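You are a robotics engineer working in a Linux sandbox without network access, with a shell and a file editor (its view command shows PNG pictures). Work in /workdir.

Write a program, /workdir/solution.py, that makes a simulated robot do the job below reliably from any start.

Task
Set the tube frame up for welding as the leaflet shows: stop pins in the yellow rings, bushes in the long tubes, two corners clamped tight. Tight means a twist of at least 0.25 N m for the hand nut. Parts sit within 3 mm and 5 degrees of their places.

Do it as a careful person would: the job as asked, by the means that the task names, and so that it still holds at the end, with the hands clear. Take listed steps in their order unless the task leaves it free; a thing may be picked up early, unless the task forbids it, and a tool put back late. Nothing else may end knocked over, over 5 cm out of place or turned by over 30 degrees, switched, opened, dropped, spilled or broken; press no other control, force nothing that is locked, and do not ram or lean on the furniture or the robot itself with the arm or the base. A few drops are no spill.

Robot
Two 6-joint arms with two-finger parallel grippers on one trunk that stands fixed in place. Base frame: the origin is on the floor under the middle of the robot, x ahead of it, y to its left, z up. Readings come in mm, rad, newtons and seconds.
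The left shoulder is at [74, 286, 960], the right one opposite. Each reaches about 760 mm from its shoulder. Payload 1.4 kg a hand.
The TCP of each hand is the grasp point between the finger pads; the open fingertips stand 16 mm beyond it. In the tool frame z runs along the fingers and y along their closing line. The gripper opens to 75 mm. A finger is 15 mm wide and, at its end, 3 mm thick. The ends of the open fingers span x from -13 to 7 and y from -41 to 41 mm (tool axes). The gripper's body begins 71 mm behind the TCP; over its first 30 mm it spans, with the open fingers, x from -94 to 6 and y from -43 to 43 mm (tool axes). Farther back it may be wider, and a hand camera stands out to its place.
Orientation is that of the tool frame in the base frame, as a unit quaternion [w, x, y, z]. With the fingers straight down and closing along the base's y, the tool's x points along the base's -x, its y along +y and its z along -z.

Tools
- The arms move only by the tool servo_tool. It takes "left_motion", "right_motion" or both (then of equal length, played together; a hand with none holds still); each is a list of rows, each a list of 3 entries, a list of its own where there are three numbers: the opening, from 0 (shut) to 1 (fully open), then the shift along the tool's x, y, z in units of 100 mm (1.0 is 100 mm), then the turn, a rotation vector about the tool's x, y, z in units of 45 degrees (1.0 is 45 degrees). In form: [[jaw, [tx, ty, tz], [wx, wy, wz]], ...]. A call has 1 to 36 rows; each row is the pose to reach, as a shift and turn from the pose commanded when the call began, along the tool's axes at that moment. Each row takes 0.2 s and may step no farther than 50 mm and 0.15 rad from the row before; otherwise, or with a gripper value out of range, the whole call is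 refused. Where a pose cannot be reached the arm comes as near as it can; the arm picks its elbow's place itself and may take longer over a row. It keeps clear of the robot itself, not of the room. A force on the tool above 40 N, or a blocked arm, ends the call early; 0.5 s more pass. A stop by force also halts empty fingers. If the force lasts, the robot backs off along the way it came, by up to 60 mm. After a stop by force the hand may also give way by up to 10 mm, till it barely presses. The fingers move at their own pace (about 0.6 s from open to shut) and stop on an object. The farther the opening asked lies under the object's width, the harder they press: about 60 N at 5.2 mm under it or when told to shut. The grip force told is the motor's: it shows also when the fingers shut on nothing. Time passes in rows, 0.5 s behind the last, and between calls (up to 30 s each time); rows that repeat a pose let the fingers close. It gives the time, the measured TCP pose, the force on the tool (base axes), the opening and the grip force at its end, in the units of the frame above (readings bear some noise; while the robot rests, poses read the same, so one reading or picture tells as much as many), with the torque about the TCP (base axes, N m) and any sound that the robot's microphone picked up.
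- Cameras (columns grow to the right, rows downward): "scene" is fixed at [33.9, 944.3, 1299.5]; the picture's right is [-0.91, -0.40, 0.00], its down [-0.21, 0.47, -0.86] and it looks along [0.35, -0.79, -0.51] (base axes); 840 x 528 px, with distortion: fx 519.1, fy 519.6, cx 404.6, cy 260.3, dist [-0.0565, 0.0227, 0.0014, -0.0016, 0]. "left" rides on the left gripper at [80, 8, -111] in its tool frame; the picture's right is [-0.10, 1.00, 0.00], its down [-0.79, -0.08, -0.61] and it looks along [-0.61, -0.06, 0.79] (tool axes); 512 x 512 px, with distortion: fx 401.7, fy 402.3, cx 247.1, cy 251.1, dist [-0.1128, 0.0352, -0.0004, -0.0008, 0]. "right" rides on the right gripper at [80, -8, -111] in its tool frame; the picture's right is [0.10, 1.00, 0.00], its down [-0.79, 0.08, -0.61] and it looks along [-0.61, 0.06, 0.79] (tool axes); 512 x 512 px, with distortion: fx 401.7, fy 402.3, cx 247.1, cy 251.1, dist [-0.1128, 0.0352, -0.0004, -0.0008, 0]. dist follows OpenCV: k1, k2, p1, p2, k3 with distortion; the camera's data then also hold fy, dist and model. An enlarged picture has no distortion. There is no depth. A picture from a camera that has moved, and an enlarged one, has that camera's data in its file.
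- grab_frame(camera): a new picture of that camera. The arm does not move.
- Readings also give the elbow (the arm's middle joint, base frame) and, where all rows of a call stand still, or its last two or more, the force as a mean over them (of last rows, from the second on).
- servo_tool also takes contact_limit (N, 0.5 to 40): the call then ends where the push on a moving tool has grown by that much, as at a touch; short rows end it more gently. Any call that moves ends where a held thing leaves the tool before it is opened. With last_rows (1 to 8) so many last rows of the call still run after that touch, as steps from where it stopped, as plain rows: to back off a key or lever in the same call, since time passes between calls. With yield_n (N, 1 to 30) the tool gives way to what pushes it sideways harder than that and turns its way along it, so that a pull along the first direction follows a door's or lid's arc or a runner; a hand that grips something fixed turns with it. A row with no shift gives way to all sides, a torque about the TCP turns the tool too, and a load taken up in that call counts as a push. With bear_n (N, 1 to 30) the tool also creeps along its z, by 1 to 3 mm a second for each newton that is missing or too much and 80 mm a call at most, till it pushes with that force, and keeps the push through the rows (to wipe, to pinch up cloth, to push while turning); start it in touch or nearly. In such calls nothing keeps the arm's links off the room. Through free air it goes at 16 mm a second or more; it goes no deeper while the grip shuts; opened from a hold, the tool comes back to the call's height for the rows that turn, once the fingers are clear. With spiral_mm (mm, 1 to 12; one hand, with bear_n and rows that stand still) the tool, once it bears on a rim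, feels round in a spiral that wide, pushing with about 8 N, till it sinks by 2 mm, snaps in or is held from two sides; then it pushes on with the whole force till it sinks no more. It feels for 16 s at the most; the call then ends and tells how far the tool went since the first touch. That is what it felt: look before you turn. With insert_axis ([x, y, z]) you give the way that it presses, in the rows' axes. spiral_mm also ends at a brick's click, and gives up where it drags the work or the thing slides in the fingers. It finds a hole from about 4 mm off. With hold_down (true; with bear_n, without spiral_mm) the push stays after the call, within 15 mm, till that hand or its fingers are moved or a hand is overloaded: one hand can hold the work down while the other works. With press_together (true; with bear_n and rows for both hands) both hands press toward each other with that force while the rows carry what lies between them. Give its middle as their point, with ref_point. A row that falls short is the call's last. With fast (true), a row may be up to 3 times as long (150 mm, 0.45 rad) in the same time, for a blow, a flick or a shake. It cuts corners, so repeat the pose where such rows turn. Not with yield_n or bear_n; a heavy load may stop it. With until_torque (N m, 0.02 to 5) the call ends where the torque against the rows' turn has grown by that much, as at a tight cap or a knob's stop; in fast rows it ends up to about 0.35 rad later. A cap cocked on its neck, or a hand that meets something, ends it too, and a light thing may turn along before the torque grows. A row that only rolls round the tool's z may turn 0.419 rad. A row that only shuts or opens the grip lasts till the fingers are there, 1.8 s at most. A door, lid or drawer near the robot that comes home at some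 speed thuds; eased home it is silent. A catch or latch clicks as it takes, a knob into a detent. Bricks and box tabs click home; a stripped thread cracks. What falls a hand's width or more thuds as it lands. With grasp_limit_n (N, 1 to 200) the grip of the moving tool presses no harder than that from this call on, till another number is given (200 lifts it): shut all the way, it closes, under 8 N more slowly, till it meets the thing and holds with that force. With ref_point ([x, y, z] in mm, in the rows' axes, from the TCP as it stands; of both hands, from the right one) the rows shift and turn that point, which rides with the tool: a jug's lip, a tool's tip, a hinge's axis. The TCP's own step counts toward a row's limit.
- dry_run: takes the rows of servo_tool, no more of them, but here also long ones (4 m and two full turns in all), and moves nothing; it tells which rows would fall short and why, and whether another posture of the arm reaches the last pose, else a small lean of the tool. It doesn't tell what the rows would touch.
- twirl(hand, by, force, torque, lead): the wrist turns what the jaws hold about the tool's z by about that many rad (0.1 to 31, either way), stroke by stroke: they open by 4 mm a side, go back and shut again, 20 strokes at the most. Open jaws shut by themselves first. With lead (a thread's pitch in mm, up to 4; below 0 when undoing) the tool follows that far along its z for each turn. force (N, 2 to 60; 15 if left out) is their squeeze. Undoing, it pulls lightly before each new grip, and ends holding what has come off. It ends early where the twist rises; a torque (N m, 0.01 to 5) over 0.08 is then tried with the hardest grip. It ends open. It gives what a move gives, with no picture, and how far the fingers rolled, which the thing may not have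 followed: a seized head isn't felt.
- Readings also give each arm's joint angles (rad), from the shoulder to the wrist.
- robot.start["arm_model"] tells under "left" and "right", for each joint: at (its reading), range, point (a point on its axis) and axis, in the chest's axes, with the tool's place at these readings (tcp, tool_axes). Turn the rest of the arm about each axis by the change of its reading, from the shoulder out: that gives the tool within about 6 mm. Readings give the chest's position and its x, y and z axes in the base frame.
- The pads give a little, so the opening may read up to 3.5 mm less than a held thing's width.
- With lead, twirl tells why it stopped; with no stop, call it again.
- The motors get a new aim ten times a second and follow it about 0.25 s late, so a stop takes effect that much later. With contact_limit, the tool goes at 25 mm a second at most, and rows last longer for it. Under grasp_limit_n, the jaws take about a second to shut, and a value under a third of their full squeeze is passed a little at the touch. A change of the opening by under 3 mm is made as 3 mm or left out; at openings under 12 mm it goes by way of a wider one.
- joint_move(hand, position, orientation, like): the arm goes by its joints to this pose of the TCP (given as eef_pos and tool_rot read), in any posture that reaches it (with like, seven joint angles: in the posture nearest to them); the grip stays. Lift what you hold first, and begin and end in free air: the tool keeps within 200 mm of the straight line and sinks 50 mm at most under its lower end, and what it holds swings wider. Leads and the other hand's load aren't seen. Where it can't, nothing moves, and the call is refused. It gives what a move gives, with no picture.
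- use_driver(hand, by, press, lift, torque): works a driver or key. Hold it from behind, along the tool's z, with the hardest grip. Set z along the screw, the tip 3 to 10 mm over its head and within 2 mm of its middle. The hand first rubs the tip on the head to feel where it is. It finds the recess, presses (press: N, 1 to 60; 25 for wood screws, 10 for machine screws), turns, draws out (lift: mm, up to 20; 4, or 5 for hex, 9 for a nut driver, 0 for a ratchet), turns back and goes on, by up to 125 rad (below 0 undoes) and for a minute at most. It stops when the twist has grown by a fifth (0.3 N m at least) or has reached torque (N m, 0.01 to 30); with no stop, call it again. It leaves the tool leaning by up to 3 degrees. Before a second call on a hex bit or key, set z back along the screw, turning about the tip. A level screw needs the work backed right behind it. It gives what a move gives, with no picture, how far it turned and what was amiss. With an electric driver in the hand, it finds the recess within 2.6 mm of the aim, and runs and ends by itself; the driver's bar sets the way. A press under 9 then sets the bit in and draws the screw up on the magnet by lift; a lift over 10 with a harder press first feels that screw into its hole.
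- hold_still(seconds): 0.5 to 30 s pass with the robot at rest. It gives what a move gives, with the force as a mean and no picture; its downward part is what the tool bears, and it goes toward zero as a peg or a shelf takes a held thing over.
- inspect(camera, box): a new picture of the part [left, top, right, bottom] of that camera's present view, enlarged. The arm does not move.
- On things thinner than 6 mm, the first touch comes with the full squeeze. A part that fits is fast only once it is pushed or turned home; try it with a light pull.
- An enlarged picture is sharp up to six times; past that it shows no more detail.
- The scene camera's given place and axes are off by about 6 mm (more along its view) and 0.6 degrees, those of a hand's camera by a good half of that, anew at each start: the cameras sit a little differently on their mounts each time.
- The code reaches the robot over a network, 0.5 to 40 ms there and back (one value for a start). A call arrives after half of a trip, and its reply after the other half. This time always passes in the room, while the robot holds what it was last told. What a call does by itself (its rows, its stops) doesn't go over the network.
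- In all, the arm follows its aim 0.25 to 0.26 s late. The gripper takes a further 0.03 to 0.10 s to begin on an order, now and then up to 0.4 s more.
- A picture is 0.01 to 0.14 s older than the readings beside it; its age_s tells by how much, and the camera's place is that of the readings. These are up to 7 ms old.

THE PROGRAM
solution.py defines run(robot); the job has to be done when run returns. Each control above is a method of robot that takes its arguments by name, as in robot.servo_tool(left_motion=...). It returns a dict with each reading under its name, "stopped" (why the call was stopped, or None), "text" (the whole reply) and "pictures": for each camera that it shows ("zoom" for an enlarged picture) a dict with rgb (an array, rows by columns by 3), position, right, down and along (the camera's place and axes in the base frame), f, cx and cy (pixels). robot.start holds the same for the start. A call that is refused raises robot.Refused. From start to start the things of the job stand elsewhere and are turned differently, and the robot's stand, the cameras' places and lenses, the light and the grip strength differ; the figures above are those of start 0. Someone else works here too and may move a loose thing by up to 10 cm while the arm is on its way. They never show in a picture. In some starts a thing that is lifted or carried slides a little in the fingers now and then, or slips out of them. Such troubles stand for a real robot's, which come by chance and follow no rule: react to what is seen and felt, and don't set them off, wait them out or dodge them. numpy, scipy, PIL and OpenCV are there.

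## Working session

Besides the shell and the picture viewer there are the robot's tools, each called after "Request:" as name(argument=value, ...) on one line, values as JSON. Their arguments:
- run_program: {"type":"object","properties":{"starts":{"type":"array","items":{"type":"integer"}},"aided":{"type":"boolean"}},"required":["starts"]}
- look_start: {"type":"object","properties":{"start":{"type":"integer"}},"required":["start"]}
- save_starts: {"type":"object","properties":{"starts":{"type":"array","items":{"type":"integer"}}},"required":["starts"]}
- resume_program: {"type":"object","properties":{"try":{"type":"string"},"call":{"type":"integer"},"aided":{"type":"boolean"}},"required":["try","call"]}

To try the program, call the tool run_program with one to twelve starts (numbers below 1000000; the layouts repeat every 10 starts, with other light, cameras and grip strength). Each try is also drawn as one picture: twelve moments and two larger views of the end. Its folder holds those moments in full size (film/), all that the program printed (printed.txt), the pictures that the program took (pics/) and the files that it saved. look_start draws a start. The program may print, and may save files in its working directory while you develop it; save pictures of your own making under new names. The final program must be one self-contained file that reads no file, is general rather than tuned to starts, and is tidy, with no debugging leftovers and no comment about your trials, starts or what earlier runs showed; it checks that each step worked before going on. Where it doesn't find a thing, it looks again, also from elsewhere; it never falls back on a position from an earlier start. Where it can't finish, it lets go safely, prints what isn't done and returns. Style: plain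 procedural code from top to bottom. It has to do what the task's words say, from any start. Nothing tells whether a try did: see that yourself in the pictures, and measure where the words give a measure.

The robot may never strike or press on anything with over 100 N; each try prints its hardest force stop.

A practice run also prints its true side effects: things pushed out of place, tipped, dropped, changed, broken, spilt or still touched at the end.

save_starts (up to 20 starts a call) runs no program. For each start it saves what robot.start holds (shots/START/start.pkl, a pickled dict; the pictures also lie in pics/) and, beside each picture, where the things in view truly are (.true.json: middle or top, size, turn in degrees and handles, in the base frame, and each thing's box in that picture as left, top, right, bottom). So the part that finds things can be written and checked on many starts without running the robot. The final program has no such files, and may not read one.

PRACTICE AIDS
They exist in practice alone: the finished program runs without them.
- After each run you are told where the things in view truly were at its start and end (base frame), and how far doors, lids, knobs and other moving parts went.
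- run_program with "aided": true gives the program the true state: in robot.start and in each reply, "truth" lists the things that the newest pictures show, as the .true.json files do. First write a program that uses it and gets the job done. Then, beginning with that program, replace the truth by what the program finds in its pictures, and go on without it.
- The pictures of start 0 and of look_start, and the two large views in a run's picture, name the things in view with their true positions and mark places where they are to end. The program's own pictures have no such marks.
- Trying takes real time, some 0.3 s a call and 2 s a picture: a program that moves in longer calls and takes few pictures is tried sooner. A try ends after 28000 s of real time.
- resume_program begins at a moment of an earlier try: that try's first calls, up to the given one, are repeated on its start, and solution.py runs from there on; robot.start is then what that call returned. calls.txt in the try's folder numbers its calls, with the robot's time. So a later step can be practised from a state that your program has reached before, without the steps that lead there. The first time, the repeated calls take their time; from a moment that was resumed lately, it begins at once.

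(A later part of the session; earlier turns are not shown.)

```bash
cd /workdir; cat src/p9*.py
```

```text
# ---------------------------------------------------------------- taking and setting parts

PAD = 10 * Z
WEIGHTS = {'pin': 1.1, 'bush': 0.7, 'washer': 0.3, 'nut': 0.4, 'bar': 2.2, 'short tube': 2.8, 'long tube': 4.6}
# Where to aim, beside the best guess, in the tries to get a part in.
PECKS = [(0, 0), (0, 0), (1.4, 0), (-1.4, 0), (0, 1.5), (0, -1.5), (0, 0), (2.6, 0), (-2.6, 0), (0, 0)]


def hover(hand, tool, points, least):
    """Joint angles above the tool pose, clear of everything. The wrist stands a little off, so that it has to
    move on the way down and cannot stick beside its aim."""
    heights = widen(height_map(STATE['things'], [STATE[hand]['held']]), 18)
    q = joints_for(hand, shift(max(least, overlap(heights, tool, points, 16)) * Z) @ tool)
    return q + np.where(q >= joints_for(hand, tool), 1, -1) * [0, 0, 0, 0, 1.7 * DEG, 1.7 * DEG]


def as_arm_sees(view):
    """Takes poses found in the view into the frame in which the arm's model places the tool."""
    return true_tool(view['hand'], view['q'], view['drive']) @ mount(view['hand']) @ inverse(view['camera'])


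def in_reach(hand, tool):
    q = joints_for(hand, tool)
    return abs(within_range(q) - q).max() < 1e-6


def sight_part(hand, thing):
    """Look at a part from close by. Gives what takes its former pose to the present one, as the arm sees it."""
    view, former = look(hand), thing['T']
    score, T = spot_again(view, thing)
    say('seen', thing['kind'], score, step_of(inverse(former) @ T)[3:] / DEG, T[:3, 3] - former[:3, 3])  # DBG
    if score < 0.5:
        raise RuntimeError(f"a {thing['kind']} is not where it should be")
    thing['T'] = shift((former[2, 3] - T[2, 3]) * Z) @ T
    return as_arm_sees(view) @ T @ inverse(former)


def centred(kind, grip):
    """The part's pose in the tool's frame once the fingers have squared it between them."""
    across = Y * np.sign(grip[1, 1]) if SHAPES[kind]['period'] else unit(grip[1, :3] * [1, 1, 0])
    grip = turn(np.cross(grip[:3, :3] @ across, Y)) @ grip
    grip[1, 3] = 0
    return grip


def bear(hand, sign):
    """Let the command lead by what the held part's weight will bend the joints (sign 1), or no longer (-1)."""
    arm = STATE[hand]
    weight = sign * WEIGHTS[arm['held']['kind']] * Z
    arm['leads'] = arm['leads'] + pressing(hand, [arm['read']], arm['grip'][:3, 3], weight) - arm['read']


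def take(move):
    """Look at the part once more, grasp it and lift it."""
    hand, thing, kind, gap = move['hand'], move['thing'], move['thing']['kind'], move['gaps'][0]
    arm, width, tool = STATE[hand], GRIPS[kind][0], move['taken'] @ move['grasp']
    travel(hand, hover(hand, tool, np.vstack([BODY, finger_points(width + 2 * gap, 0)]), 40), width + 2 * gap)
    taken = sight_part(hand, thing) @ move['taken']
    tool = taken @ move['grasp']
    if not in_reach(hand, tool):
        raise RuntimeError(f'a {kind} is out of reach for this grasp')
    approach(hand, shift(27 * Z) @ tool, PAD, (gap / 3, 4), span_of(kind) / 2)
    glide(hand, [tool])
    if gap_to(hand, tool, PAD)[2] < -8:
        raise RuntimeError(f'the fingers did not get down beside a {kind}')
    trim(hand, tool, PAD, (1.6, 1), span_of(kind))
    set_jaw(hand, 0)
    say('closed', arm['width'], off(hand, tool))  # DBG
    if not -4.5 < arm['width'] - width < 2:
        raise RuntimeError(f'the fingers did not close on a {kind}')
    arm.update(held=thing, grip=centred(kind, inverse(tool_now(hand)) @ taken))
    thing['placed'] = False
    bear(hand, 1)
    rise(hand, 40)


def feel_grip(hand, view):
    """Correct the held part's pose in the hand by the view. That it has slid or turned between the pads is believed
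    only if that fits much better."""
    arm = STATE[hand]
    kind, tool = arm['held']['kind'], view['camera'] @ inverse(mount(hand))
    T, frame, heights = tool @ arm['grip'], tool @ shift(PAD), height_map(STATE['things'], [arm['held']])
    spread = np.array([1, 0.25, 1, 0.002, 0.02 if span_of(kind) else 0.004, 0.003])
    fits = [(0, refine([view], kind, T, frame, spread, heights))]
    for drop, pitch in itertools.product((0, 4, 8), (0, -0.1, 0.1) if span_of(kind) else (0,)):
        slid = shift(-drop * Z) @ frame @ spin(Y, pitch) @ inverse(frame) @ T
        fits.append((0.15, refine([view], kind, slid, frame, [2, 0.25, 2, 0.002, 0.04, 0.003], heights, (8, 5, 3, 2))))
    score, fit = max([(0.5, T)] + [(match(view, kind, one, heights)[0] - malus, one) for malus, one in fits],
                     key=lambda found: found[0])
    say('grip', match(view, kind, T, heights)[0], score, step_of(inverse(frame) @ fit @ inverse(T) @ frame)[[0, 1, 2, 4]] / [1, 1, 1, DEG])  # DBG
    arm['grip'] = inverse(tool) @ fit


def foot_of(kind):
    return -SHAPES[kind]['rests'][0][1] * Z


def placed(kind):
    return [thing for thing in STATE['things'] if thing['kind'] == kind and thing['placed']]


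def depth_of(kind, move):
    """How far the part slides into, onto or between something until it rests at its place."""
    if 'shank' in SHAPES[kind]:
        return SHAPES[kind]['shank'] * (move['place'][2, 2] > 0.9)
    if 'tube' in kind:
        return 25 * move['final'] * (kind == 'short tube' or bool(placed('short tube')))
    return (STUD_TOP - move['place'][2, 3] - foot_of(kind)[2]) * move['final']


def dip(hand, tool, foot, span, push=np.zeros(3)):
    """Aim the foot of the held part from just above its place in the tool pose, and let it down by the shoulder
    alone, so that the other joints keep the aim. push is a force to the side that comes first."""
    arm, above = STATE[hand], 5 + span / 12
    learn_leads(hand, glide(hand, [shift((above + 2) * Z) @ tool], 0.3, foot), 0.4, 0.2)
    swing = levers(hand, arm['read'], foot)[:, 1]
    trim(hand, shift(above * swing / swing[2]) @ tool, foot, (0.7, 3), span, swing / swing[2])
    before = off(hand, tool, foot)  # DBG
    down = (gap_to(hand, tool, foot)[2] - 8) / swing[2] + arm['leads'][0, 1] - arm['command'][1] + arm['read'][1]
    aside = pressing(hand, [arm['command']], foot, push)[0] - arm['command']
    shares = [(0.5, 0), (1, 0), (1, 0)] * bool(push.any()) + [(1, share) for share in (0.3, 0.5, 0.7, 0.85, 1)]
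    play(hand, arm['command'] + np.array(shares) @ [aside, down * np.eye(6)[1]])
    say('  dip', before[:3], off(hand, tool, foot), (arm['command'] - arm['read']) / DEG)  # DBG


def seat(hand, tool, foot, depth):
    """Push the held part down towards its place for as long as it follows. Gives how far above that it stays."""
    for _ in range(4):
        above = -gap_to(hand, tool, foot)[2]
        if above < 2:
            break
        glide(hand, [shift(-min(above + 2.5, 10 if above > depth - 5 else 30) * Z) @ tool_now(hand)], 0.25, foot)
        say('  pushed', off(hand, tool, foot), (STATE[hand]['command'] - STATE[hand]['read']) / DEG)  # DBG
        if -gap_to(hand, tool, foot)[2] > above - 3:
            break
    gap = gap_to(hand, tool, foot)
    return -gap[2] if length(gap[:2]) < 9 else np.inf


def circling(hand, middle, tool, angle):
    """Joint angles that take the tool by the angle round the vertical through middle."""
    share = np.linspace(0, 1, int(abs(angle) / DEG / 3) + 3)
    return joints_for(hand, shift(middle) @ spin(Z, share * angle) @ shift(-middle) @ tool)


def start_thread(hand):
    """Press the held nut on the stud on which it rests and turn it. True if it then stands a light pull."""
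    arm, tool = STATE[hand], tool_now(hand)
    middle = (tool @ arm['grip'])[:3, 3]
    free = np.isfinite(strain(hand, shift(middle) @ spin(Z, np.arange(36) * 10 * DEG) @ shift(-middle) @ tool))
    angle = -np.clip(strokes_from(free)[0], 60, 170) * DEG
    steer(hand, pressing(hand, circling(hand, middle, tool, angle), arm['grip'][:3, 3], -4 * Z), 0.6)
    tool = tool_now(hand)
    say('  started', angle / DEG, (tool @ arm['grip'])[:3, 3] - middle, (arm['command'] - arm['read']) / DEG, arm['torque'])  # DBG
    glide(hand, [shift(13 * Z) @ tool])
    say('  pulled', off(hand, tool), (arm['command'] - arm['read']) / DEG)  # DBG
    return tool_now(hand)[2, 3] < tool[2, 3] + 6


def insert(hand, left, seen, depth):
    """Slide the held part into its hole, onto its stud or between its neighbours. After each miss a picture tells
    how to aim better. left is its pose in the end, seen takes that into the arm's frame."""
    arm, kind = STATE[hand], STATE[hand]['held']['kind']
    mouth = shift(depth * Z) @ left
    target, aim = carry(mouth, [foot_of(kind)])[0], seen @ mouth
    ahead = unit((target - arm_base(hand, arm['errors'])[:3, 3]) * [1, 1, 0])
    for attempt, peck in enumerate(PECKS):
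        foot = carry(arm['grip'], [foot_of(kind)])[0]
        tool = shift(peck[0] * ahead + peck[1] * np.cross(Z, ahead)) @ aim @ inverse(arm['grip'])
        if not in_reach(hand, tool):
            break
        dip(hand, tool, foot, span_of(kind) / 2)
        if kind != 'nut' and seat(hand, shift(-depth * Z) @ tool, foot, depth) < (5 if 'tube' in kind else depth - 10):
            return
        view = look(hand)
        feel_grip(hand, view)
        felt = carry(tool_now(hand) @ arm['grip'], [foot_of(kind)])[0]
        shown = carry(view['camera'] @ inverse(mount(hand)) @ arm['grip'], [foot_of(kind)])[0]
        ray = unit(view['camera'][:3, 3] - shown)
        too_low = np.clip(np.clip(shown[2], target[2] - 2.5, target[2]) - shown[2], -3, 3)
        miss = (shown - target + too_low * ray * ray[2] / (0.24 + ray[2] ** 2)) * [1, 1, 0]
        news = np.clip(felt - miss - carry(aim, [foot_of(kind)])[0], [-3.5, -3.5, -0.5], 3.5)
        say('  MISS', attempt, miss[:2], shown[2] - target[2], 'news', news)  # DBG
        if kind == 'nut' and length(miss) < 2 + 0.4 * attempt and start_thread(hand):
            return
        aim = shift(0.65 * news) @ aim
        rise(hand, np.clip(target[2] - shown[2], 0, depth) + 14)
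    raise RuntimeError(f'a {kind} would not go in')


def lay(hand, move, tool):
    """Set the held part down. A long tube comes down between studs and pins, and leans on the pins before it lands."""
    arm, kind = STATE[hand], STATE[hand]['held']['kind']
    foot, outward = carry(arm['grip'], [foot_of(kind)])[0], move['place'][:3, 1] * move['final']
    tool = shift(-2.5 * outward) @ tool
    if move['final']:
        for height, tolerance in ((68, 2.5), (31, 1.5)):
            approach(hand, shift(height * Z - outward) @ tool, foot, (tolerance, 4), span_of(kind))
    dip(hand, tool, foot, span_of(kind) * (1 if move['final'] else 0.5), 2.4 * outward)
    if seat(hand, tool, foot, 0) > 12:
        raise RuntimeError(f'a {kind} did not come down at its place')


def between_mitres(place):
    """How far from its place a tube goes in best: a little outward, and midway between the tubes at its ends."""
    ends = [(np.sign(tube['T'][:3, 3] @ place[:3, 0]), tube) for tube in placed('long tube') + placed('short tube')
            if abs(tube['T'][:3, 1] @ place[:3, 1]) < 0.5]
    room = sum(side * (tube['T'][:3, 3] @ (side * place[:3, 0] - place[:3, 1])) for side, tube in ends) / 2
    return 1.4 * place[:3, 1] + np.clip(room, -1.5, 1.5) * place[:3, 0] * (len(ends) == 2)


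def let_go(hand, opening):
    arm = STATE[hand]
    if span_of(arm['held']['kind']) or arm['held']['kind'] == 'nut':
        relax(hand)
    bear(hand, -1)
    arm['held'] = None
    set_jaw(hand, opening)
    rise(hand, 45)


def put(move):
    """Bring the held part to its place, let it go and see that it is there."""
    hand = move['hand']
    arm = STATE[hand]
    thing, kind = arm['held'], arm['held']['kind']
    depth = depth_of(kind, move)
    left = shift(between_mitres(move['place'])) @ move['left'] if depth and 'tube' in kind else move['left']
    travel(hand, hover(hand, left @ inverse(arm['grip']), hand_points(hand), depth + 25))
    view = look(hand)
    feel_grip(hand, view)
    if depth:
        insert(hand, left, as_arm_sees(view), depth)
    else:
        lay(hand, move, as_arm_sees(view) @ left @ inverse(arm['grip']))
    thing['T'] = move['place'].copy()
    if kind == 'nut':
        thing['T'][:3, :3] = spin(Z, yaw_of(tool_now(hand) @ arm['grip']))[:3, :3]
    let_go(hand, GRIPS[kind][0] + 2 * move['gaps'][1])
    score, T = spot_again(look(hand), thing)
    say('PUT', kind, score, step_of(inverse(thing['T']) @ T)[3:] / DEG, T[:3, 3] - thing['T'][:3, 3])  # DBG
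    if score < 0.45:
        raise RuntimeError(f'a {kind} is not where it was left')
    if not depth or span_of(kind):
        thing['T'] = shift((thing['T'][2, 3] - T[2, 3]) * Z) @ T
    thing.update(placed=move['final'], checked=False)


def drag(plan):
    """Press the shut fingertips on the part and draw it along."""
    hand, thing, point = plan['hand'], plan['thing'], plan['point']
    press = 3 + 1.4 * WEIGHTS[thing['kind']]
    travel(hand, hover(hand, plan['stroke'][0], np.vstack([BODY, finger_points(0, 0)]), 35), 0)
    moved = sight_part(hand, thing)
    stroke = shift(gap_between(moved @ plan['stroke'][0], plan['stroke'][0], point)) @ plan['stroke']
    approach(hand, shift(9 * Z) @ stroke[0], point, (1.5, 3))
    glide(hand, [shift(-3 * Z) @ stroke[0]], 0.2, point)
    say('  touch', off(hand, stroke[0], point), (STATE[hand]['command'] - STATE[hand]['read']) / DEG)  # DBG
    path = joints_for(hand, np.concatenate([line(start, end) for start, end in zip(stroke, stroke[1:])]))
    steer(hand, np.vstack([pressing(hand, path[:1], point, -press * Z),
                           pressing(hand, path, point, press * (0.3 * unit(plan['way']) - Z))]), 0.15)
    say('  drawn', gap_to(hand, stroke[-1], point), (STATE[hand]['command'] - STATE[hand]['read']) / DEG)  # DBG
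    relax(hand)
    rise(hand, 45)
    thing['T'] = shift(0.7 * plan['way']) @ thing['T']
    review(thing, 110)
    say('  DRAGGED', *[np.r_[t['T'][:3, 3], yaw_of(t['T']) / DEG, t['T'][:3, 2]] for t in STATE['things'][-1:] + [dict(T=plan['end'])]])  # DBG


# ---------------------------------------------------------------- screwing the nuts down

def plan_strokes(nut):
    """The hand and grasp that turn the nut best, and the yaws of the nut between which they can."""
    grasps, plans = grasps_of('nut')[0], []
    tools = (shift(nut['T'][:3, 3]) @ spin(Z, np.arange(36) * 10 * DEG))[:, None] @ grasps
    roomy = room_for(tools.reshape(-1, 4, 4), GRIPS['nut'][0] + 6, surroundings([nut])).reshape(36, -1) < 2
    for hand in SIDE:
        free = roomy & (np.maximum(strain(hand, tools), strain(hand, shift(45 * Z) @ tools)) < 1.2)
        strokes = (strokes_from(free) - 10) // 60 * 60
        worth = strokes + 100 * grasps[:, 2, 2] ** 2 - 10 * STATE[hand]['parked'] - 5 * strain(hand, tools).clip(0, 9)
        first, grasp = np.unravel_index(worth.argmax(), worth.shape)
        plans.append((worth.max(), hand, grasps[grasp], first * 10 * DEG, (first * 10 - 5 - strokes[first, grasp]) * DEG))
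    return max(plans, key=lambda plan: plan[0])[1:]


def sight_nut(hand, nut):
    """Measure the nut's height and turn on its stud."""
    view, heights = look(hand), height_map(STATE['things'], [nut])
    guesses = [shift(rise * Z) @ nut['T'] @ spin(Z, yaw * DEG) for rise in (0, -4, 4) for yaw in range(0, 60, 15)]
    fits = [refine([view], 'nut', T, shift(T[:3, 3]), [0.3, 0.3, 3, 1e-4, 1e-4, 0.15], heights) for T in guesses]
    score, fit = max(((match(view, 'nut', T, heights)[0], T) for T in fits), key=lambda found: found[0])
    say('NUT', hand, score, fit[:3, 3], nut['T'][2, 3], (yaw_of(fit) - yaw_of(nut['T'])) / DEG % 60)  # DBG
    if score < 0.5:
        raise RuntimeError('a nut is not on its stud')
    nut['T'] = shift([*nut['T'][:2, 3], fit[2, 3]]) @ spin(Z, yaw_of(fit))
    return as_arm_sees(view)


def twist_borne(hand, middle):
    """Twist on by a few degrees and give the twist that the nut then bears, in N m."""
    arm, tool, twist = STATE[hand], tool_now(hand), 0
    for degrees in (4, 7, 10):
        if twist < 0.6:
            steer(hand, circling(hand, middle, tool, -degrees * DEG)[-1:])
            twist = arm['torque'][2]
            say('  twist', degrees, step_of(tool_now(hand) @ inverse(tool))[5] / DEG, (arm['command'] - arm['read']) / DEG, arm['torque'])  # DBG
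    relax(hand)
    arm['lost'] = False
    return twist


def screw_down(nut):
    """Look at the nut, then turn it stroke by stroke for two turns or until it is tight."""
    hand, grasp, first, last = plan_strokes(nut)
    arm, opening, tight = STATE[hand], GRIPS['nut'][0] + 22, False
    STATE['task'] = dict(hand=hand, thing=nut)
    travel(hand, hover(hand, shift(nut['T'][:3, 3]) @ spin(Z, (first + last) / 2) @ grasp, BODY, 45), opening)
    seen = sight_nut(hand, nut)
    yaw = first - (first - yaw_of(nut['T'])) % (60 * DEG)
    tool = seen @ shift(nut['T'][:3, 3]) @ spin(Z, yaw) @ grasp
    glide(hand, [shift(32 * Z) @ tool, tool], 0.5)
    for strokes_left in range(int(4 * np.pi / (first - last)), -1, -1):
        middle = carry(seen, [nut['T'][:3, 3]])[0]
        trim(hand, tool, PAD, (2, 2), 20)
        set_jaw(hand, 0)
        if abs(arm['width'] - GRIPS['nut'][0]) > 6:
            raise RuntimeError('the fingers did not close on a nut')
        before = yaw_of(tool_now(hand) @ inverse(grasp))
        steer(hand, circling(hand, middle, tool, last - yaw), until_torque=0.6)
        say('  stroke', arm['width'], (yaw - last) / DEG, arm['lost'], arm['torque'], (tool_now(hand) @ inverse(grasp))[:3, 3] - middle)  # DBG
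        tight = arm['lost'] and twist_borne(hand, middle) > 0.5
        turned = (before - yaw_of(tool_now(hand) @ inverse(grasp)) + 1) % (2 * np.pi) - 1
        nut['T'] = shift([0, 0, -PITCH * turned / 2 / np.pi]) @ nut['T'] @ spin(Z, -turned)
        set_jaw(hand, opening)
        if tight or not strokes_left:
            break
        back = first + 3 * DEG - (first + 3 * DEG - yaw_of(nut['T'])) % (60 * DEG)
        tool = seen @ shift(nut['T'][:3, 3]) @ spin(Z, back) @ grasp
        steer(hand, circling(hand, middle, tool, yaw - turned - back)[::-1])
        yaw = back
    rise(hand, 45)
    if tight:
        sight_nut(hand, nut)
        if nut['T'][2, 3] > NUT_HOME + 2:
            raise RuntimeError('a nut jams above its washer')
        nut['tight'] = True


# ---------------------------------------------------------------- the job

ORDER = ('pin', 'long tube', 'short tube', 'bush', 'bar', 'washer', 'nut')
NUT_HOME = 63.0


def goals_of(kind):
    if kind == 'pin':
        return [shift(hole + 1.5 * Z) for hole in GRID[RINGED]]
    if kind == 'long tube':
        return [spin(Z, angle) @ shift([0, 75, 12.5]) for angle in (np.pi / 2, -np.pi / 2)]
    if kind == 'short tube':
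        return [spin(Z, angle) @ shift([0, 125, 12.5]) for angle in (0, np.pi)]
    if kind == 'bush':
        return [shift(tube['T'][:3, 3] * [1, 1, 0] + 21 * Z) for tube in placed('long tube')]
    return [shift(stud + {'bar': 32, 'washer': 43.5, 'nut': 72}[kind] * Z) @ spin(Z, np.pi / 4) for stud in STUDS]


def open_goals(kind):
    return [goal for goal in goals_of(kind) if all(length((thing['T'] - goal)[:2, 3]) > 20 for thing in placed(kind))]


def misplacement(thing):
    """How far the part is from its nearest goal, and by how many degrees it is turned against that."""
    goal = min(goals_of(thing['kind']), key=lambda goal: length((thing['T'] - goal)[:3, 3]), default=shift(999 * Z))
    period = SHAPES[thing['kind']]['period'] if span_of(thing['kind']) else 1e-6
    turned = ((yaw_of(thing['T']) - yaw_of(goal)) / DEG + period / 2) % period - period / 2
    return length((thing['T'] - goal)[:3, 3]), abs(turned) + np.arccos(min(thing['T'][2, 2], 1)) / DEG


def inspect(kind):
    """Measure the tubes and bars on the plate from above. The worst one that sits badly has to be set again, unless
    something lies on it by now; the demands ease with each such round."""
    things = placed('long tube') + placed('short tube') + placed('bar')
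    spots = np.vstack([carry(thing['T'], np.outer([-2, 0, 2], span_of(thing['kind']) * X) + 12 * Z) for thing in things])
    views, worst = look_over(spots, 3, 260), (1, None)
    for thing in things:
        name, heights = thing['kind'], height_map(STATE['things'], [thing])
        score, T = locate(views, name, [(0, thing['T'])], 6, heights)
        T = refine(views, name, T, shift(T[:3, 3]), doubt_of(name, T, 1.5, 0.1), heights)
        thing.update(T=T if score > 0.4 else thing['T'], checked=True)
        away, turned = misplacement(thing)
        say('INSPECT', name, score, T[:3, 3], yaw_of(T) / DEG, away, turned)  # DBG
        allowed = min((1.5 if kind == 'long tube' else 2.2) + 0.2 * STATE['rounds'][kind], 2.8)
        badness = max(away / allowed, turned * span_of(name) * 2 * DEG / allowed if 'tube' in name else turned / 4)
        if badness > worst[0] and (name == 'bar') == (kind == 'bar') and STATE['rounds'][kind] < 7:
            worst = badness, thing
    STATE['rounds'][kind] += 1
    if worst[1]:
        worst[1]['placed'] = False


def set_one(kind):
    """Make one move towards the open goals of this kind: set a part, shift it to a handier place, or seek one.
    Parts that lie on the plate go first, as they may be in the way."""
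    loose = [thing for thing in STATE['things'] if thing['kind'] == kind and not thing['placed']]
    loose = [thing for thing in loose if (abs(thing['T'][:2, 3]) < [128, 178]).all()] or loose
    checkpoint(kind)  # DBG
    for thorough in (False, True):
        moves = [move for thing in loose for move in [plan_move(thing, open_goals(kind), thorough)] if move]
        move = min(moves, key=lambda move: move['cost'], default=dict(cost=np.inf, take=np.inf))
        if move['cost'] < 3.5:
            break
    drags = [plan_drag(thing) for thing in loose] if move['take'] > 4.5 else []
    drags = [plan for plan in drags if plan and plan['cost'] < move['take']]
    if drags:
        STATE['task'] = plan = min(drags, key=lambda plan: plan['cost'])
        STATE['setbacks'] += 1
        say('DRAG', kind, plan['thing']['T'][:3, 3], plan['thing']['T'][:3, 2], plan['hand'], plan['cost'], plan['ease'], plan['along'], plan['way'], np.degrees(np.arccos(-plan['stroke'][[0, -1], 2, 2])))  # DBG
        drag(plan)
    elif moves:
        STATE['task'] = move
        say('MOVE', kind, move['thing']['T'][:3, 3], move['place'][:2, 3], describe(move))  # DBG
        take(move)
        put(move)
        STATE['setbacks'] = 0 if move['final'] else STATE['setbacks']
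    else:
        STATE['setbacks'] += 4
        say('SEARCH', kind, [thing['T'][:3, 3] for thing in loose])  # DBG
        for thing in loose:
            forget(thing)
        search([kind], look_over(table_spots(36), 12))
        mark_found(kind)


def mark_found(kind):
    """A part that is found at its goal counts as placed."""
    for thing in STATE['things']:
        if thing['kind'] == kind and not thing['placed'] and max(misplacement(thing)) < 5:
            thing.update(placed=True, checked=False)


def recover():
    """Get the hand clear after a mishap. A part that it still holds goes back to where it came from; any other is
    sought round the place where it was last."""
    task = STATE['task']
    if not task:
        for hand in SIDE:
            if STATE[hand]['lost']:
                jump(hand, joints_for(hand, shift(30 * Z) @ tool_now(hand)))
        return
    hand, thing = task['hand'], task['thing']
    arm = STATE[hand]
    if arm['held'] and arm['width'] > 10 and not task.get('returning'):
        task['returning'] = True
        rise(hand, 40)
        put(dict(task, place=thing['T'], left=task['taken'], final=False, gaps=task['gaps'][::-1]))
        return
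    if arm['held']:
        thing['T'] = shift(tool_now(hand)[:3, 3])
        let_go(hand, arm['width'] + 10)
    else:
        set_jaw(hand, max(arm['jaw'], arm['width'] + 10))
        rise(hand, 45)
    if not thing['placed']:
        review(thing, 150)
        mark_found(thing['kind'])


def next_step():
    """Do the next thing that the leaflet's order asks for. False once nothing is left."""
    if 'table' not in STATE:
        take_stock()
        return True
    for kind in ORDER:
        if len(placed(kind)) < PARTS[kind]:
            set_one(kind)
            return True
        if span_of(kind) and not all(thing['checked'] for thing in placed(kind)):
            inspect(kind)
            return True
    for nut in placed('nut'):
        if not nut.get('tight'):
            checkpoint('nut')  # DBG
            screw_down(nut)
            return True
    return False


def report():
    for kind in ORDER:
        if len(placed(kind)) < PARTS[kind]:
            print(f'Not done: {PARTS[kind] - len(placed(kind))} of {PARTS[kind]} of the kind {kind} are not set.')
        for thing in placed(kind):
            if span_of(kind) and (misplacement(thing)[0] > 3 or misplacement(thing)[1] > 5):
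                print(f'Not done: a {kind} sits {misplacement(thing)[0]:.1f} mm off its place.')
            if kind == 'nut' and not thing.get('tight'):
                print('Not done: a nut is not tight.')


def work():
    troubled = False
    for step in itertools.count():
        try:
            if troubled:
                recover()
            STATE['task'], troubled = None, False
            if STATE['setbacks'] > 11 or step > 130 or not next_step():
                for hand in SIDE:
                    park(hand)
                return
        except (RuntimeError, STATE['robot'].Refused) as mishap:
            say('MISHAP', mishap)  # DBG
            STATE['setbacks'], troubled = STATE['setbacks'] + 1, True
            if STATE['setbacks'] > 18:
                print(f'Giving up: {mishap}.')
                return


def run(robot):
    STATE.clear()
    STATE.update(robot=robot, things=[], eyes=[np.zeros(3)], task=None, setbacks=0, rounds=dict.fromkeys(ORDER, 0),
                 dice=np.random.default_rng(0))
    for hand in SIDE:
        STATE[hand] = dict(name=hand, jaw=75, held=None, parked=True, lost=False, leads=np.outer([1, -1], FRICTION_LAG))
    note(robot.start)
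    work()
    report()
```

```bash
cd /workdir; cat src/p0*.py src/p1*.py src/p2*.py src/p7*.py
```

```text
"""Set a tube frame up for welding on a hole plate, with two soft arms and their hand cameras.

Lengths are in mm, angles in rad unless they are named degrees, poses are 4 x 4 matrices.
The world frame lies in the middle of the plate's top, x away from the robot, y along the plate.
"""
import itertools

import cv2
import numpy as np
from scipy.optimize import least_squares
from scipy.spatial.transform import Rotation

DEG = np.pi / 180
X, Y, Z = np.eye(3)
STATE = {}


# ---------------------------------------------------------------- poses

def turn(vector):
    vector = np.asarray(vector, float)
    T = np.tile(np.eye(4), vector.shape[:-1] + (1, 1))
    T[..., :3, :3] = Rotation.from_rotvec(vector.reshape(-1, 3)).as_matrix().reshape(vector.shape + (3,))
    return T


def spin(axis, angle):
    return turn(np.multiply.outer(angle, axis))


def shift(vector):
    vector = np.asarray(vector, float)
    T = np.tile(np.eye(4), vector.shape[:-1] + (1, 1))
    T[..., :3, 3] = vector
    return T


def inverse(T):
    return np.linalg.inv(T)


def carry(T, points):
    return np.asarray(points, float) @ np.swapaxes(T[..., :3, :3], -1, -2) + T[..., None, :3, 3]


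def pose_of(step):
    return shift(step[..., :3]) @ turn(step[..., 3:])


def step_of(T):
    rotation = Rotation.from_matrix(T[..., :3, :3].reshape(-1, 3, 3)).as_rotvec()
    return np.concatenate([T[..., :3, 3], rotation.reshape(T.shape[:-2] + (3,))], -1)


def length(vectors):
    return np.linalg.norm(vectors, axis=-1)


def unit(vector):
    return vector / (length(vector) + 1e-9)


def yaw_of(T):
    return np.arctan2(T[1, 0], T[0, 0])


def downward(place, yaw, lean=0.0):
    """Tool pose with the fingers down, leaning towards the direction yaw, the camera behind them."""
    return shift(place) @ spin(Z, yaw) @ spin(Y, np.pi - lean)


# ---------------------------------------------------------------- the arm's model

SIDE = {'left': 1, 'right': -1}
LOWEST = np.array([-2.58, -1.535, 0.26, -1.535, 0.035, -2.059])
HIGHEST = np.array([2.58, 2.059, 3.054, 1.535, 3.106, 2.059])
UPPER_ARM, FOREARM, ELBOW_CRANK = 264.0, np.hypot(245, 60), np.arctan2(60, 245)
STIFFNESS = np.array([80e3, 80e3, 80e3, 10e3, 10e3, 10e3])
FRICTION_LAG = np.array([0.2, 0.7, 0.38, 0.25, 0.38, 0.33]) * DEG
MOUNT = {'left': pose_of(np.array([80, 8, -111, -0.4962, -0.5473, 1.6018])),
         'right': pose_of(np.array([80, -8, -111, -0.5333, -0.4835, 1.4155]))}
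# Rows: joint offsets, sag per N m, play along the drive, play under weight, camera mount, shoulder.
ERROR_MEAN = np.array([[0, .8, 0, 1.4, 0, 0], [0, .05, -.02, .44, .11, 0], [-.18, -.05, -.02, -.02, -.05, -.02],
                       [0, 0, 0, .1, .16, 0], [0, 0, 0, 0, 0, 0], [0, 0, 0, 0, -.9, 0]]) * DEG
ERROR_SPREAD = np.array([[.01, .8, .8, 3, 1.5, 4], [0, .05, .05, .25, .2, 0], [.08, .06, .05, .05, .05, .05],
                         [0, 0, 0, .15, .15, 0], [2.2 / DEG, 2.2 / DEG, 4.5 / DEG, .3, .3, .3], [30 / DEG] * 3 + [.3, .35, 8]]) * DEG


def shoulder(hand):
    return shift([60, 300 * SIDE[hand], 960])


def chain(q):
    """The frames behind the joints 2 to 5, and the tool's, seen from the shoulder."""
    upper = spin(Z, q[..., 0]) @ shift([20, 0, 0]) @ spin(Y, q[..., 1])
    fore = upper @ shift([0, 0, UPPER_ARM]) @ spin(Y, q[..., 2] - np.pi / 2)
    pitch = fore @ shift([245, 0, 60]) @ spin(Y, q[..., 3] - np.pi / 2)
    wrist = pitch @ shift([0, 0, -74]) @ spin(X, np.pi / 2 - q[..., 4])
    return upper, fore, pitch, wrist, wrist @ spin(Z, -q[..., 5]) @ spin(Y, np.pi) @ shift([44, 0, 166.3])


def unchain(T):
    """Joint angles for tool poses seen from the shoulder; beyond reach the elbow comes out straight."""
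    x, y, z = T[..., :3, 0], T[..., :3, 1], T[..., :3, 2]
    wrist = T[..., :3, 3] - 44 * x - 166.3 * z
    q1 = np.arctan2(wrist[..., 1], wrist[..., 0])
    c, s = np.cos(q1), np.sin(q1)
    pitch = np.arctan2(z[..., 0] * c + z[..., 1] * s, -z[..., 2])
    q5 = np.arccos(np.clip(z[..., 1] * c - z[..., 0] * s, -1, 1))
    axis = np.stack([np.cos(pitch) * c, np.cos(pitch) * s, np.sin(pitch)], -1)
    q6 = np.arctan2((y * axis).sum(-1), -(x * axis).sum(-1))
    out, up = length(wrist[..., :2]) - 20 - 74 * np.sin(pitch), wrist[..., 2] + 74 * np.cos(pitch)
    bend = np.arccos(np.clip((out ** 2 + up ** 2 - UPPER_ARM ** 2 - FOREARM ** 2) / (2 * UPPER_ARM * FOREARM), -1, 1))
    q2 = np.arctan2(out, up) - np.arctan2(FOREARM * np.sin(bend), UPPER_ARM + FOREARM * np.cos(bend))
    q3 = bend + ELBOW_CRANK
    return np.stack([q1, q2, q3, np.pi - pitch - q2 - q3, q5, q6], -1)


def weight_torques(q):
    """What the arm's own weight puts on each joint, less its usual value, in N m."""
    frames = chain(q)
    a, b, c, d, _ = (T[..., :3, 3] for T in frames)
    masses = [(1, (a + b) / 2, 1.0), (2, b, 0.5), (2, (b + c) / 2, 0.7), (3, c, 0.4), (4, d, 0.4),
              (4, d + 70 * frames[4][..., :3, 2], 0.7)]
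    torques = np.zeros(q.shape) - [0, 10, 4.7, 0, 0, 0]
    for joint, T in enumerate(frames[:4], 1):
        axis = T[..., :3, 1] if joint < 4 else -T[..., :3, 0]
        for link, middle, kg in masses:
            if link >= joint:
                torques[..., joint] += (np.cross(middle - T[..., :3, 3], -9.81e-3 * kg * Z) * axis).sum(-1)
    return torques


def joint_errors(errors, torques, drive):
    return errors[0] + errors[1] * torques + errors[2] * drive + errors[3] * np.tanh(torques / 0.1)


def arm_base(hand, errors):
    return STATE['floor'] @ shoulder(hand) @ pose_of(errors[5])


def true_tool(hand, q, drive=0.0):
    """Where the tool truly is when the motors read q; drive is the way each motor last pushed."""
    errors = STATE[hand]['errors']
    return arm_base(hand, errors) @ chain(q + joint_errors(errors, weight_torques(q), drive))[-1]


def joints_for(hand, T, drive=0.0):
    errors = STATE[hand]['errors']
    q = unchain(inverse(arm_base(hand, errors)) @ T)
    return q - joint_errors(errors, weight_torques(q - errors[0]), drive)


def within_range(q):
    """The nearest joint angles that may be commanded; a straight elbow would read as a great force."""
    return np.clip(q, np.maximum(LOWEST + 0.01, [-9, -9, ELBOW_CRANK + 0.22, -9, -9, -9]), HIGHEST - 0.01)


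def crowding(hand, T):
    """By how much the hand's camera comes too near to the arm's own shoulder."""
    camera = T[..., :3, 3] + T[..., :3, :3] @ [95, 0, -125]
    return np.maximum(0, 100 - length(camera[..., :2] - arm_base(hand, STATE[hand]['errors'])[:2, 3]))


def strain(hand, T):
    """What a tool pose costs: nothing well within the joints' ranges, more towards their ends, infinite beyond."""
    errors = STATE[hand]['errors']
    q = unchain(inverse(arm_base(hand, errors)) @ T) - errors[0]
    slack = np.minimum(np.minimum(q - LOWEST, HIGHEST - q).min(-1), (q[..., 2] - ELBOW_CRANK - 0.16) / 2.5)
    return np.where((slack > 0.06) & (crowding(hand, T) == 0), (np.maximum(0, 0.22 - slack) / 0.12) ** 2, np.inf)


def slopes(q):
    """How the tool moves along and about its own axes with each joint."""
    return step_of(inverse(chain(q)[-1]) @ chain(q + 1e-5 * np.eye(6))[-1]).T / 1e-5


def mount(hand):
    return MOUNT[hand] @ pose_of(STATE[hand]['errors'][4])


# ---------------------------------------------------------------- shapes

TABLE = -34.0
TALLEST = TABLE + 41
GRID = np.array([(x, y, 0) for x in range(-100, 101, 50) for y in range(-150, 151, 50)], float)
RINGED = np.array([(abs(x), abs(y)) in ((50, 150), (100, 100)) for x, y, _ in GRID])
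STUDS = np.array([(50, -100, 0), (-50, 100, 0)], float)
STUD_TOP, PITCH = 60.0, 1.5
BRIGHT, STEEL = np.ones(3) / 3, np.zeros(3)


def circle(radius, z, count=32):
    angle = np.arange(count) * 2 * np.pi / count
    return np.stack([radius * np.cos(angle), radius * np.sin(angle), np.full(count, float(z))], 1)


def lathe(*profile):
    return np.vstack([circle(radius, z) for radius, z in profile])


def box(xs, ys, zs):
    return np.array(list(itertools.product(xs, ys, zs)), float)


def tube_shape(half, holed):
    """A mitred square tube along x, its long side towards +y. Faces run anticlockwise seen from outside."""
    top = np.array([(half, 12.5, 12.5), (-half, 12.5, 12.5), (25 - half, -12.5, 12.5), (half - 25, -12.5, 12.5)])
    bottom = top * [1, 1, -1]
    faces = [(top, Z), (np.array([top[1], top[0], bottom[0], bottom[1]]), Y),
             (np.array([top[3], top[2], bottom[2], bottom[3]]), -Y)]
    faces += [(circle(8, 12.5)[::-1], Z)] * holed
    return dict(solids=[np.vstack([top, bottom])], faces=faces, tint=STEEL, hue=None, period=360,
                rests=[(0, 12.5), (90, 12.5), (-90, 12.5)])


def nut_solids():
    lobe = lathe((8, -0.8), (8, 13), (7, 14)) + [13, 0, 0]
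    return [lathe((11, -15), (11, -1)), lathe((18.3, -1), (18.3, 13), (12, 15))] + list(
        carry(spin(Z, np.arange(6) * np.pi / 3), lobe))


def leaflet_shape():
    edge, rise = box((0,), (-211, 211), (0,)), np.array([150, 0, 260])
    strips = [np.vstack([edge + rise * k / 20, edge + rise * (k + 1) / 20]) for k in range(20)]
    return dict(solids=strips, seen=[np.vstack([edge, edge + rise])], faces=[], tint=BRIGHT, period=360, rests=[(0, 6)])


# solids are convex; tint weighs the colours so that the part stands out from its surroundings; faces are brighter
# than what borders them when they look up; rests are (roll in degrees, height of the origin); period is the turn,
# in degrees, after which the upright part looks the same; shank is the length that sinks into a hole.
SHAPES = {
    'pin': dict(solids=[lathe((6.4, -20.5), (7.85, -18), (7.85, -1.5)), lathe((12, -1.5), (12, 16.5), (9.5, 20.5))],
                faces=[(circle(9.5, 20.5), Z), (circle(6.4, -20.5), -Z)], tint=STEEL, hue=None, period=0, shank=19,
                rests=[(0, 20.5), (90, 12), (180, 20.5)]),
    'bush': dict(solids=[lathe((6.4, -19), (7.85, -16.5), (7.85, 4)), lathe((12, 4), (12, 18), (11, 19))],
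                 faces=[(circle(4, 19)[::-1], Z)], tint=np.array([.5, .5, -1]), hue=43, period=0, shank=23,
                 rests=[(0, 19), (79, 11), (180, 19)]),
    'washer': dict(solids=[lathe((13, -4.05), (13, 4.05))], tint=STEEL, hue=None, period=0, rests=[(0, 4.5)],
                   faces=[(circle(13, 4.05), Z), (circle(5.2, 4.5)[::-1], Z)]),
    'bar': dict(solids=[box((-50, 50), (-11, 11), (-7, 7))], faces=[(circle(5.6, 7)[::-1], Z)],
                tint=np.array([1., -1, 0]), hue=22, period=180, rests=[(0, 7), (90, 11)]),
    'nut': dict(solids=nut_solids(), faces=[], tint=np.array([1., -1, 0]), hue=2, period=60,
                rests=[(0, 15), (180, 15)]),
    'long tube': tube_shape(137, True),
    'short tube': tube_shape(87, False),
    'rack': dict(solids=[box((-117, 117), (-45, 45), (-15, 15))], extras=[box((-137, 137), (-13, 13), (-5,))],
                 faces=[], tint=np.array([-1., 0, 1]), hue=213, period=180, rests=[(0, 15)]),
    'leaflet': leaflet_shape(),
}

# A finger's cross-sections from its tip: tool z, its back edge's x, its thickness. Its front edge lies at x = 7.
FINGER = np.array([(16, -5, 3), (9, -13, 3.5), (1, -20, 5), (-12, -30, 6.5), (-31, -45, 13), (-43, -58, 19),
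                   (-52, -75, 23), (-56, -95, 24), (-70, -95, 26)], float)


def finger_solids(width):
    slices = [box((back, 7), (width / 2, width / 2 + thick), (z,)) for z, back, thick in FINGER]
    return [np.vstack(pair) * [1, side, 1] for side in (1, -1) for pair in zip(slices, slices[1:])]




# ---------------------------------------------------------------- moving the arms

def note(reply):
    """Keep the readings, with those of the joints and of the tool merged into one set of joint angles."""
    for hand in SIDE:
        q = np.array(reply[hand + '_joint angles'])[[0, 1, 3, 4, 5, 6]]
        if hand == 'left':
            q = q * [-1, 1, 1, 1, -1, -1] + [0, 0, 0, 0, np.pi, 0]
        tool = shift(reply[hand + '_eef_pos'])
        tool[:3, :3] = Rotation.from_quat(np.roll(reply[hand + '_tool_rot'], -1)).as_matrix()
        noise = np.array([0.2, 0.2, 0.2, 0.001, 0.001, 0.001]) / 0.0007
        miss, effect = step_of(inverse(shoulder(hand) @ chain(q)[-1]) @ tool) / noise, slopes(q) / noise[:, None]
        STATE[hand].update(read=q + np.linalg.solve(effect.T @ effect + np.eye(6), effect.T @ miss),
                           width=reply[hand + '_width'], torque=np.array(reply[hand + '_ft_torque']))


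def drive(hand):
    return np.tanh((STATE[hand]['command'] - STATE[hand]['read']) / 0.003)


def tool_now(hand):
    return true_tool(hand, STATE[hand]['read'], drive(hand))


def jump(hand, q):
    """Go to q by the joints. After a stop this also makes the arm's command known again."""
    q = within_range(q)
    T = shoulder(hand) @ chain(q)[-1]
    note(STATE['robot'].joint_move(hand=hand, position=T[:3, 3].tolist(),
                                   orientation=np.roll(Rotation.from_matrix(T[:3, :3]).as_quat(), 1).tolist()))
    STATE[hand].update(command=q, lost=False)


def play(hand, commands, **limits):
    """Send one row for each set of joint angles. A stop is an error unless limits asked for one."""
    arm, commands = STATE[hand], within_range(commands)
    steps = step_of(inverse(chain(arm['command'])[-1]) @ chain(commands)[-1])
    rows = [[arm['jaw'] / 75, (step[:3] / 100).tolist(), (step[3:] / (45 * DEG)).tolist()] for step in steps]
    reply = STATE['robot'].servo_tool(**{hand + '_motion': rows}, **limits)
    note(reply)
    log_move(hand, commands, reply)  # DBG
    arm['command'] = commands[-1]
    if reply['stopped']:
        arm.update(command=arm['read'], lost=True)
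        if not limits:
            raise RuntimeError(f"the {hand} arm stopped: {reply['stopped']}")
    return reply['stopped']


def set_jaw(hand, opening):
    STATE[hand]['jaw'] = min(opening, 75)
    play(hand, np.array([STATE[hand]['command']] * 2))


def steer(hand, path, pace=1.0, **limits):
    """Make the motors follow the path, starting and ending gently. The command leads each of them by what it
    lately lagged in that direction. Gives the way in which each joint moved last."""
    arm = STATE[hand]
    last, way, commands = arm['read'], np.zeros(6), [arm['command']]
    for q in path:
        moved = abs(q - last) > 0.25 * DEG
        way, last = np.where(moved, np.sign(q - last), way), np.where(moved, q, last)
        commands.append(q + np.select([way > 0, way < 0], arm['leads'], arm['command'] - arm['read']))
    commands = within_range(commands)
    tools = chain(commands)[-1]
    steps = step_of(inverse(tools[:-1]) @ tools[1:])
    efforts = np.max([length(steps[:, :3]) / 44, length(steps[:, 3:]) / 0.135,
                      abs(np.diff(commands, axis=0)).max(1) / 0.16], 0)
    ends = np.r_[0, np.cumsum(efforts / pace + 1e-9)]
    pieces = int(ends[-1] / min(30, 19 / pace)) + 1
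    count = int(ends[-1] / pieces) + 4
    speeds = np.minimum(1, np.minimum(np.arange(1, count + 1) / 2, np.arange(count, 0, -1) / 4))
    for piece in range(pieces):
        at = (piece + np.cumsum(speeds) / speeds.sum()) * ends[-1] / pieces
        if play(hand, np.stack([np.interp(at, ends, column) for column in commands.T], 1), **limits):
            break
    return way


def learn_leads(hand, way, share, spill):
    """After a move through free air, take up a share of the lag that was not foreseen; spill is the share that
    goes to the other direction, as after a change of place or load."""
    arm = STATE[hand]
    news = np.select([way > 0, way < 0], arm['command'] - arm['read'] - arm['leads']).clip(-2 * DEG, 2 * DEG)
    arm['leads'] = arm['leads'] + news * np.where([way > 0, way < 0], share, spill)
    half = np.clip((arm['leads'][0] - arm['leads'][1]) / 2, 0.5 * FRICTION_LAG, 1.5 * FRICTION_LAG)
    arm['leads'] = np.where([way < 0, way > 0], arm['leads'][::-1] + [2 * half, -2 * half], arm['leads'])


def line(start, end):
    step = step_of(inverse(start) @ end)
    return start @ pose_of(np.linspace(0, 1, int(length(step * [1, 1, 1, 100, 100, 100])) + 3)[1:, None] * step)


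def glide(hand, stations, pace=0.25, point=10 * Z, **limits):
    """Move straight through the stations. A joint with next to no way to go would stick, so it is left where it
    is and the others make up for it at the given point of the tool."""
    arm, stations = STATE[hand], [tool_now(hand), *stations]
    poses = np.concatenate([line(start, end) for start, end in zip(stations, stations[1:])])
    path = joints_for(hand, poses, drive(hand))
    moving = abs(path - arm['read']).max(0) > 0.7 * DEG
    if not moving.any():
        return np.zeros(6)
    way = np.where(moving, np.sign(path[-1] - arm['read']), drive(hand))
    path = np.where(moving, path, arm['read'])
    weights = np.array([1, 1, 1, 30, 30, 30])
    for q, pose in zip(path, poses):
        miss = step_of(inverse(true_tool(hand, q, way) @ shift(point)) @ pose @ shift(point)) * weights
        effect = slopes(q)[:, moving]
        effect[:3] += np.cross(effect[3:].T, point).T
        effect *= weights[:, None]
        q[moving] += np.linalg.solve(effect.T @ effect + 400 * np.eye(moving.sum()), effect.T @ miss)
    return steer(hand, path, pace, **limits)


def levers(hand, q, point):
    """How the point of the tool moves with each joint, per rad."""
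    effect = slopes(q)
    return true_tool(hand, q)[:3, :3] @ (effect[:3] + np.cross(effect[3:].T, point).T)


def pressing(hand, path, point, force):
    """The path with each joint so far ahead that the point of the tool pushes with the force, in newtons."""
    return np.array([q + force @ levers(hand, q, point) / STIFFNESS for q in path])


def relax(hand):
    """Stop pushing on whatever the hand touches."""
    arm = STATE[hand]
    play(hand, np.linspace(arm['command'], arm['read'] + arm['leads'].mean(0), 5)[1:])


def gap_between(goal, tool, point):
    return carry(goal, [point])[0] - carry(tool, [point])[0]


def gap_to(hand, goal, point):
    return gap_between(goal, tool_now(hand), point)


def trim(hand, goal, point, tolerance, span=0, slant=Z):
    """Bring the point of the tool to its place in the goal pose by small moves of elbow and wrist, which stick least.
    tolerance is (across, along slant); a wrong turn about the vertical counts as it does at the distance span."""
    arm = STATE[hand]
    for _ in range(7):
        now, miss = tool_now(hand), gap_to(hand, goal, point)
        miss = np.r_[miss - slant * np.clip(miss[2], -tolerance[1], tolerance[1]), span * step_of(goal @ inverse(now))[5]]
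        say('  trim', miss, (arm['command'] - arm['read']) / DEG)  # DBG
        if length(miss) < tolerance[0]:
            return True
        effect = np.vstack([levers(hand, arm['read'], point), span * now[2, :3] @ slopes(arm['read'])[3:]])
        effect *= [0, 0, abs(miss[2]) > 0.3, 1, 1, span > 0]
        change = np.linalg.solve(effect.T @ effect + 200 * np.eye(6), effect.T @ miss).clip(-2 * DEG, 2 * DEG)
        change *= abs(change) * length(effect.T) > 0.4
        slack = np.select([change > 0, change < 0], arm['leads'] - arm['command'] + arm['read'])
        play(hand, (arm['command'] + 0.8 * change + 0.55 * slack * (slack * change > 0))[None])
    return False


def approach(hand, goal, point, tolerance, span=0):
    learn_leads(hand, glide(hand, [goal], 0.3, point), 0.4, 0.2)
    trim(hand, goal, point, tolerance, span)


def rise(hand, height):
    way = glide(hand, [shift(height * Z) @ tool_now(hand)], 0.4)
    if STATE[hand]['lost']:
        jump(hand, STATE[hand]['read'])
    elif height > 25:
        learn_leads(hand, way, 0.5, 0.4)


def hand_points(hand):
    """Points on the hand and on what it holds, in the tool's frame."""
    arm, held = STATE[hand], STATE[hand]['held']
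    points = [BODY, finger_points(max(arm['width'], arm['jaw']), 0)]
    return np.vstack(points + ([carry(arm['grip'], part_points(held['kind']))] if held else []))


def travel(hand, goal, jaw=None):
    """Go to the joint angles in an arch over everything, once the other arm is out of the way."""
    arm, other = STATE[hand], STATE[[name for name in SIDE if name != hand][0]]
    if not other['parked']:
        park(other['name'])
    arm['jaw'] = arm['jaw'] if jaw is None else min(jaw, 75)
    heights, points = widen(height_map(STATE['things'], [arm['held']]), 18).clip(TALLEST - 5), hand_points(hand)
    share = np.linspace(0, 1, 61)[:, None]
    tools = true_tool(hand, arm['read'] + share * (goal - arm['read']))
    inward = (arm_base(hand, arm['errors'])[:3, 3] - tools[:, :3, 3]) * [1, 1, 0]
    routes = []
    for pull in (0, -50, 40, 90, 150):
        pulled = shift(inward / length(inward)[:, None] * pull * np.sin(np.pi * share)) @ tools
        lift = overlap(heights, pulled, points, 15).clip(0)
        lift = np.minimum(np.maximum.accumulate(lift), np.maximum.accumulate(lift[::-1])[::-1])
        way = np.r_[0, np.cumsum(length(np.diff(pulled[:, :3, 3], axis=0)))]
        lift = np.maximum(0, (lift - 0.8 * np.maximum(0, abs(way - way[:, None]) - 10)).max(1))
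        over = shift(lift[:, None] * Z) @ pulled
        path = joints_for(hand, np.concatenate([line(tools[0], over[0]), over, line(over[-1], tools[-1])]))
        reached = true_tool(hand, within_range(joints_for(hand, over)))
        faults = overlap(heights, reached, points, 10).clip(0) + crowding(hand, reached)
        routes.append((lift.max() + 0.5 * abs(pull) + 20 * faults.max(), path))
    path = min(routes, key=lambda route: route[0])[1]
    arm['parked'] = False
    way = steer(hand, path + np.linspace(0, 1, len(path))[:, None] * (goal - path[-1]), 0.7 if arm['held'] else 1.0)
    if abs(arm['command'] - arm['read']).max() > 5 * DEG:
        jump(hand, goal)
    else:
        learn_leads(hand, way, 0.5, 0.4)


def polar(hand, degrees, radius, height, tilt):
    """Joint angles for a hand that points outward from its shoulder, turned by the degrees to its own side."""
    return unchain(spin(Z, degrees * DEG * SIDE[hand]) @ downward([radius, 0, height - 960], 0, tilt * DEG))


def park(hand):
    travel(hand, polar(hand, 55, 270, 1000, 3))
    STATE[hand]['parked'] = True
```

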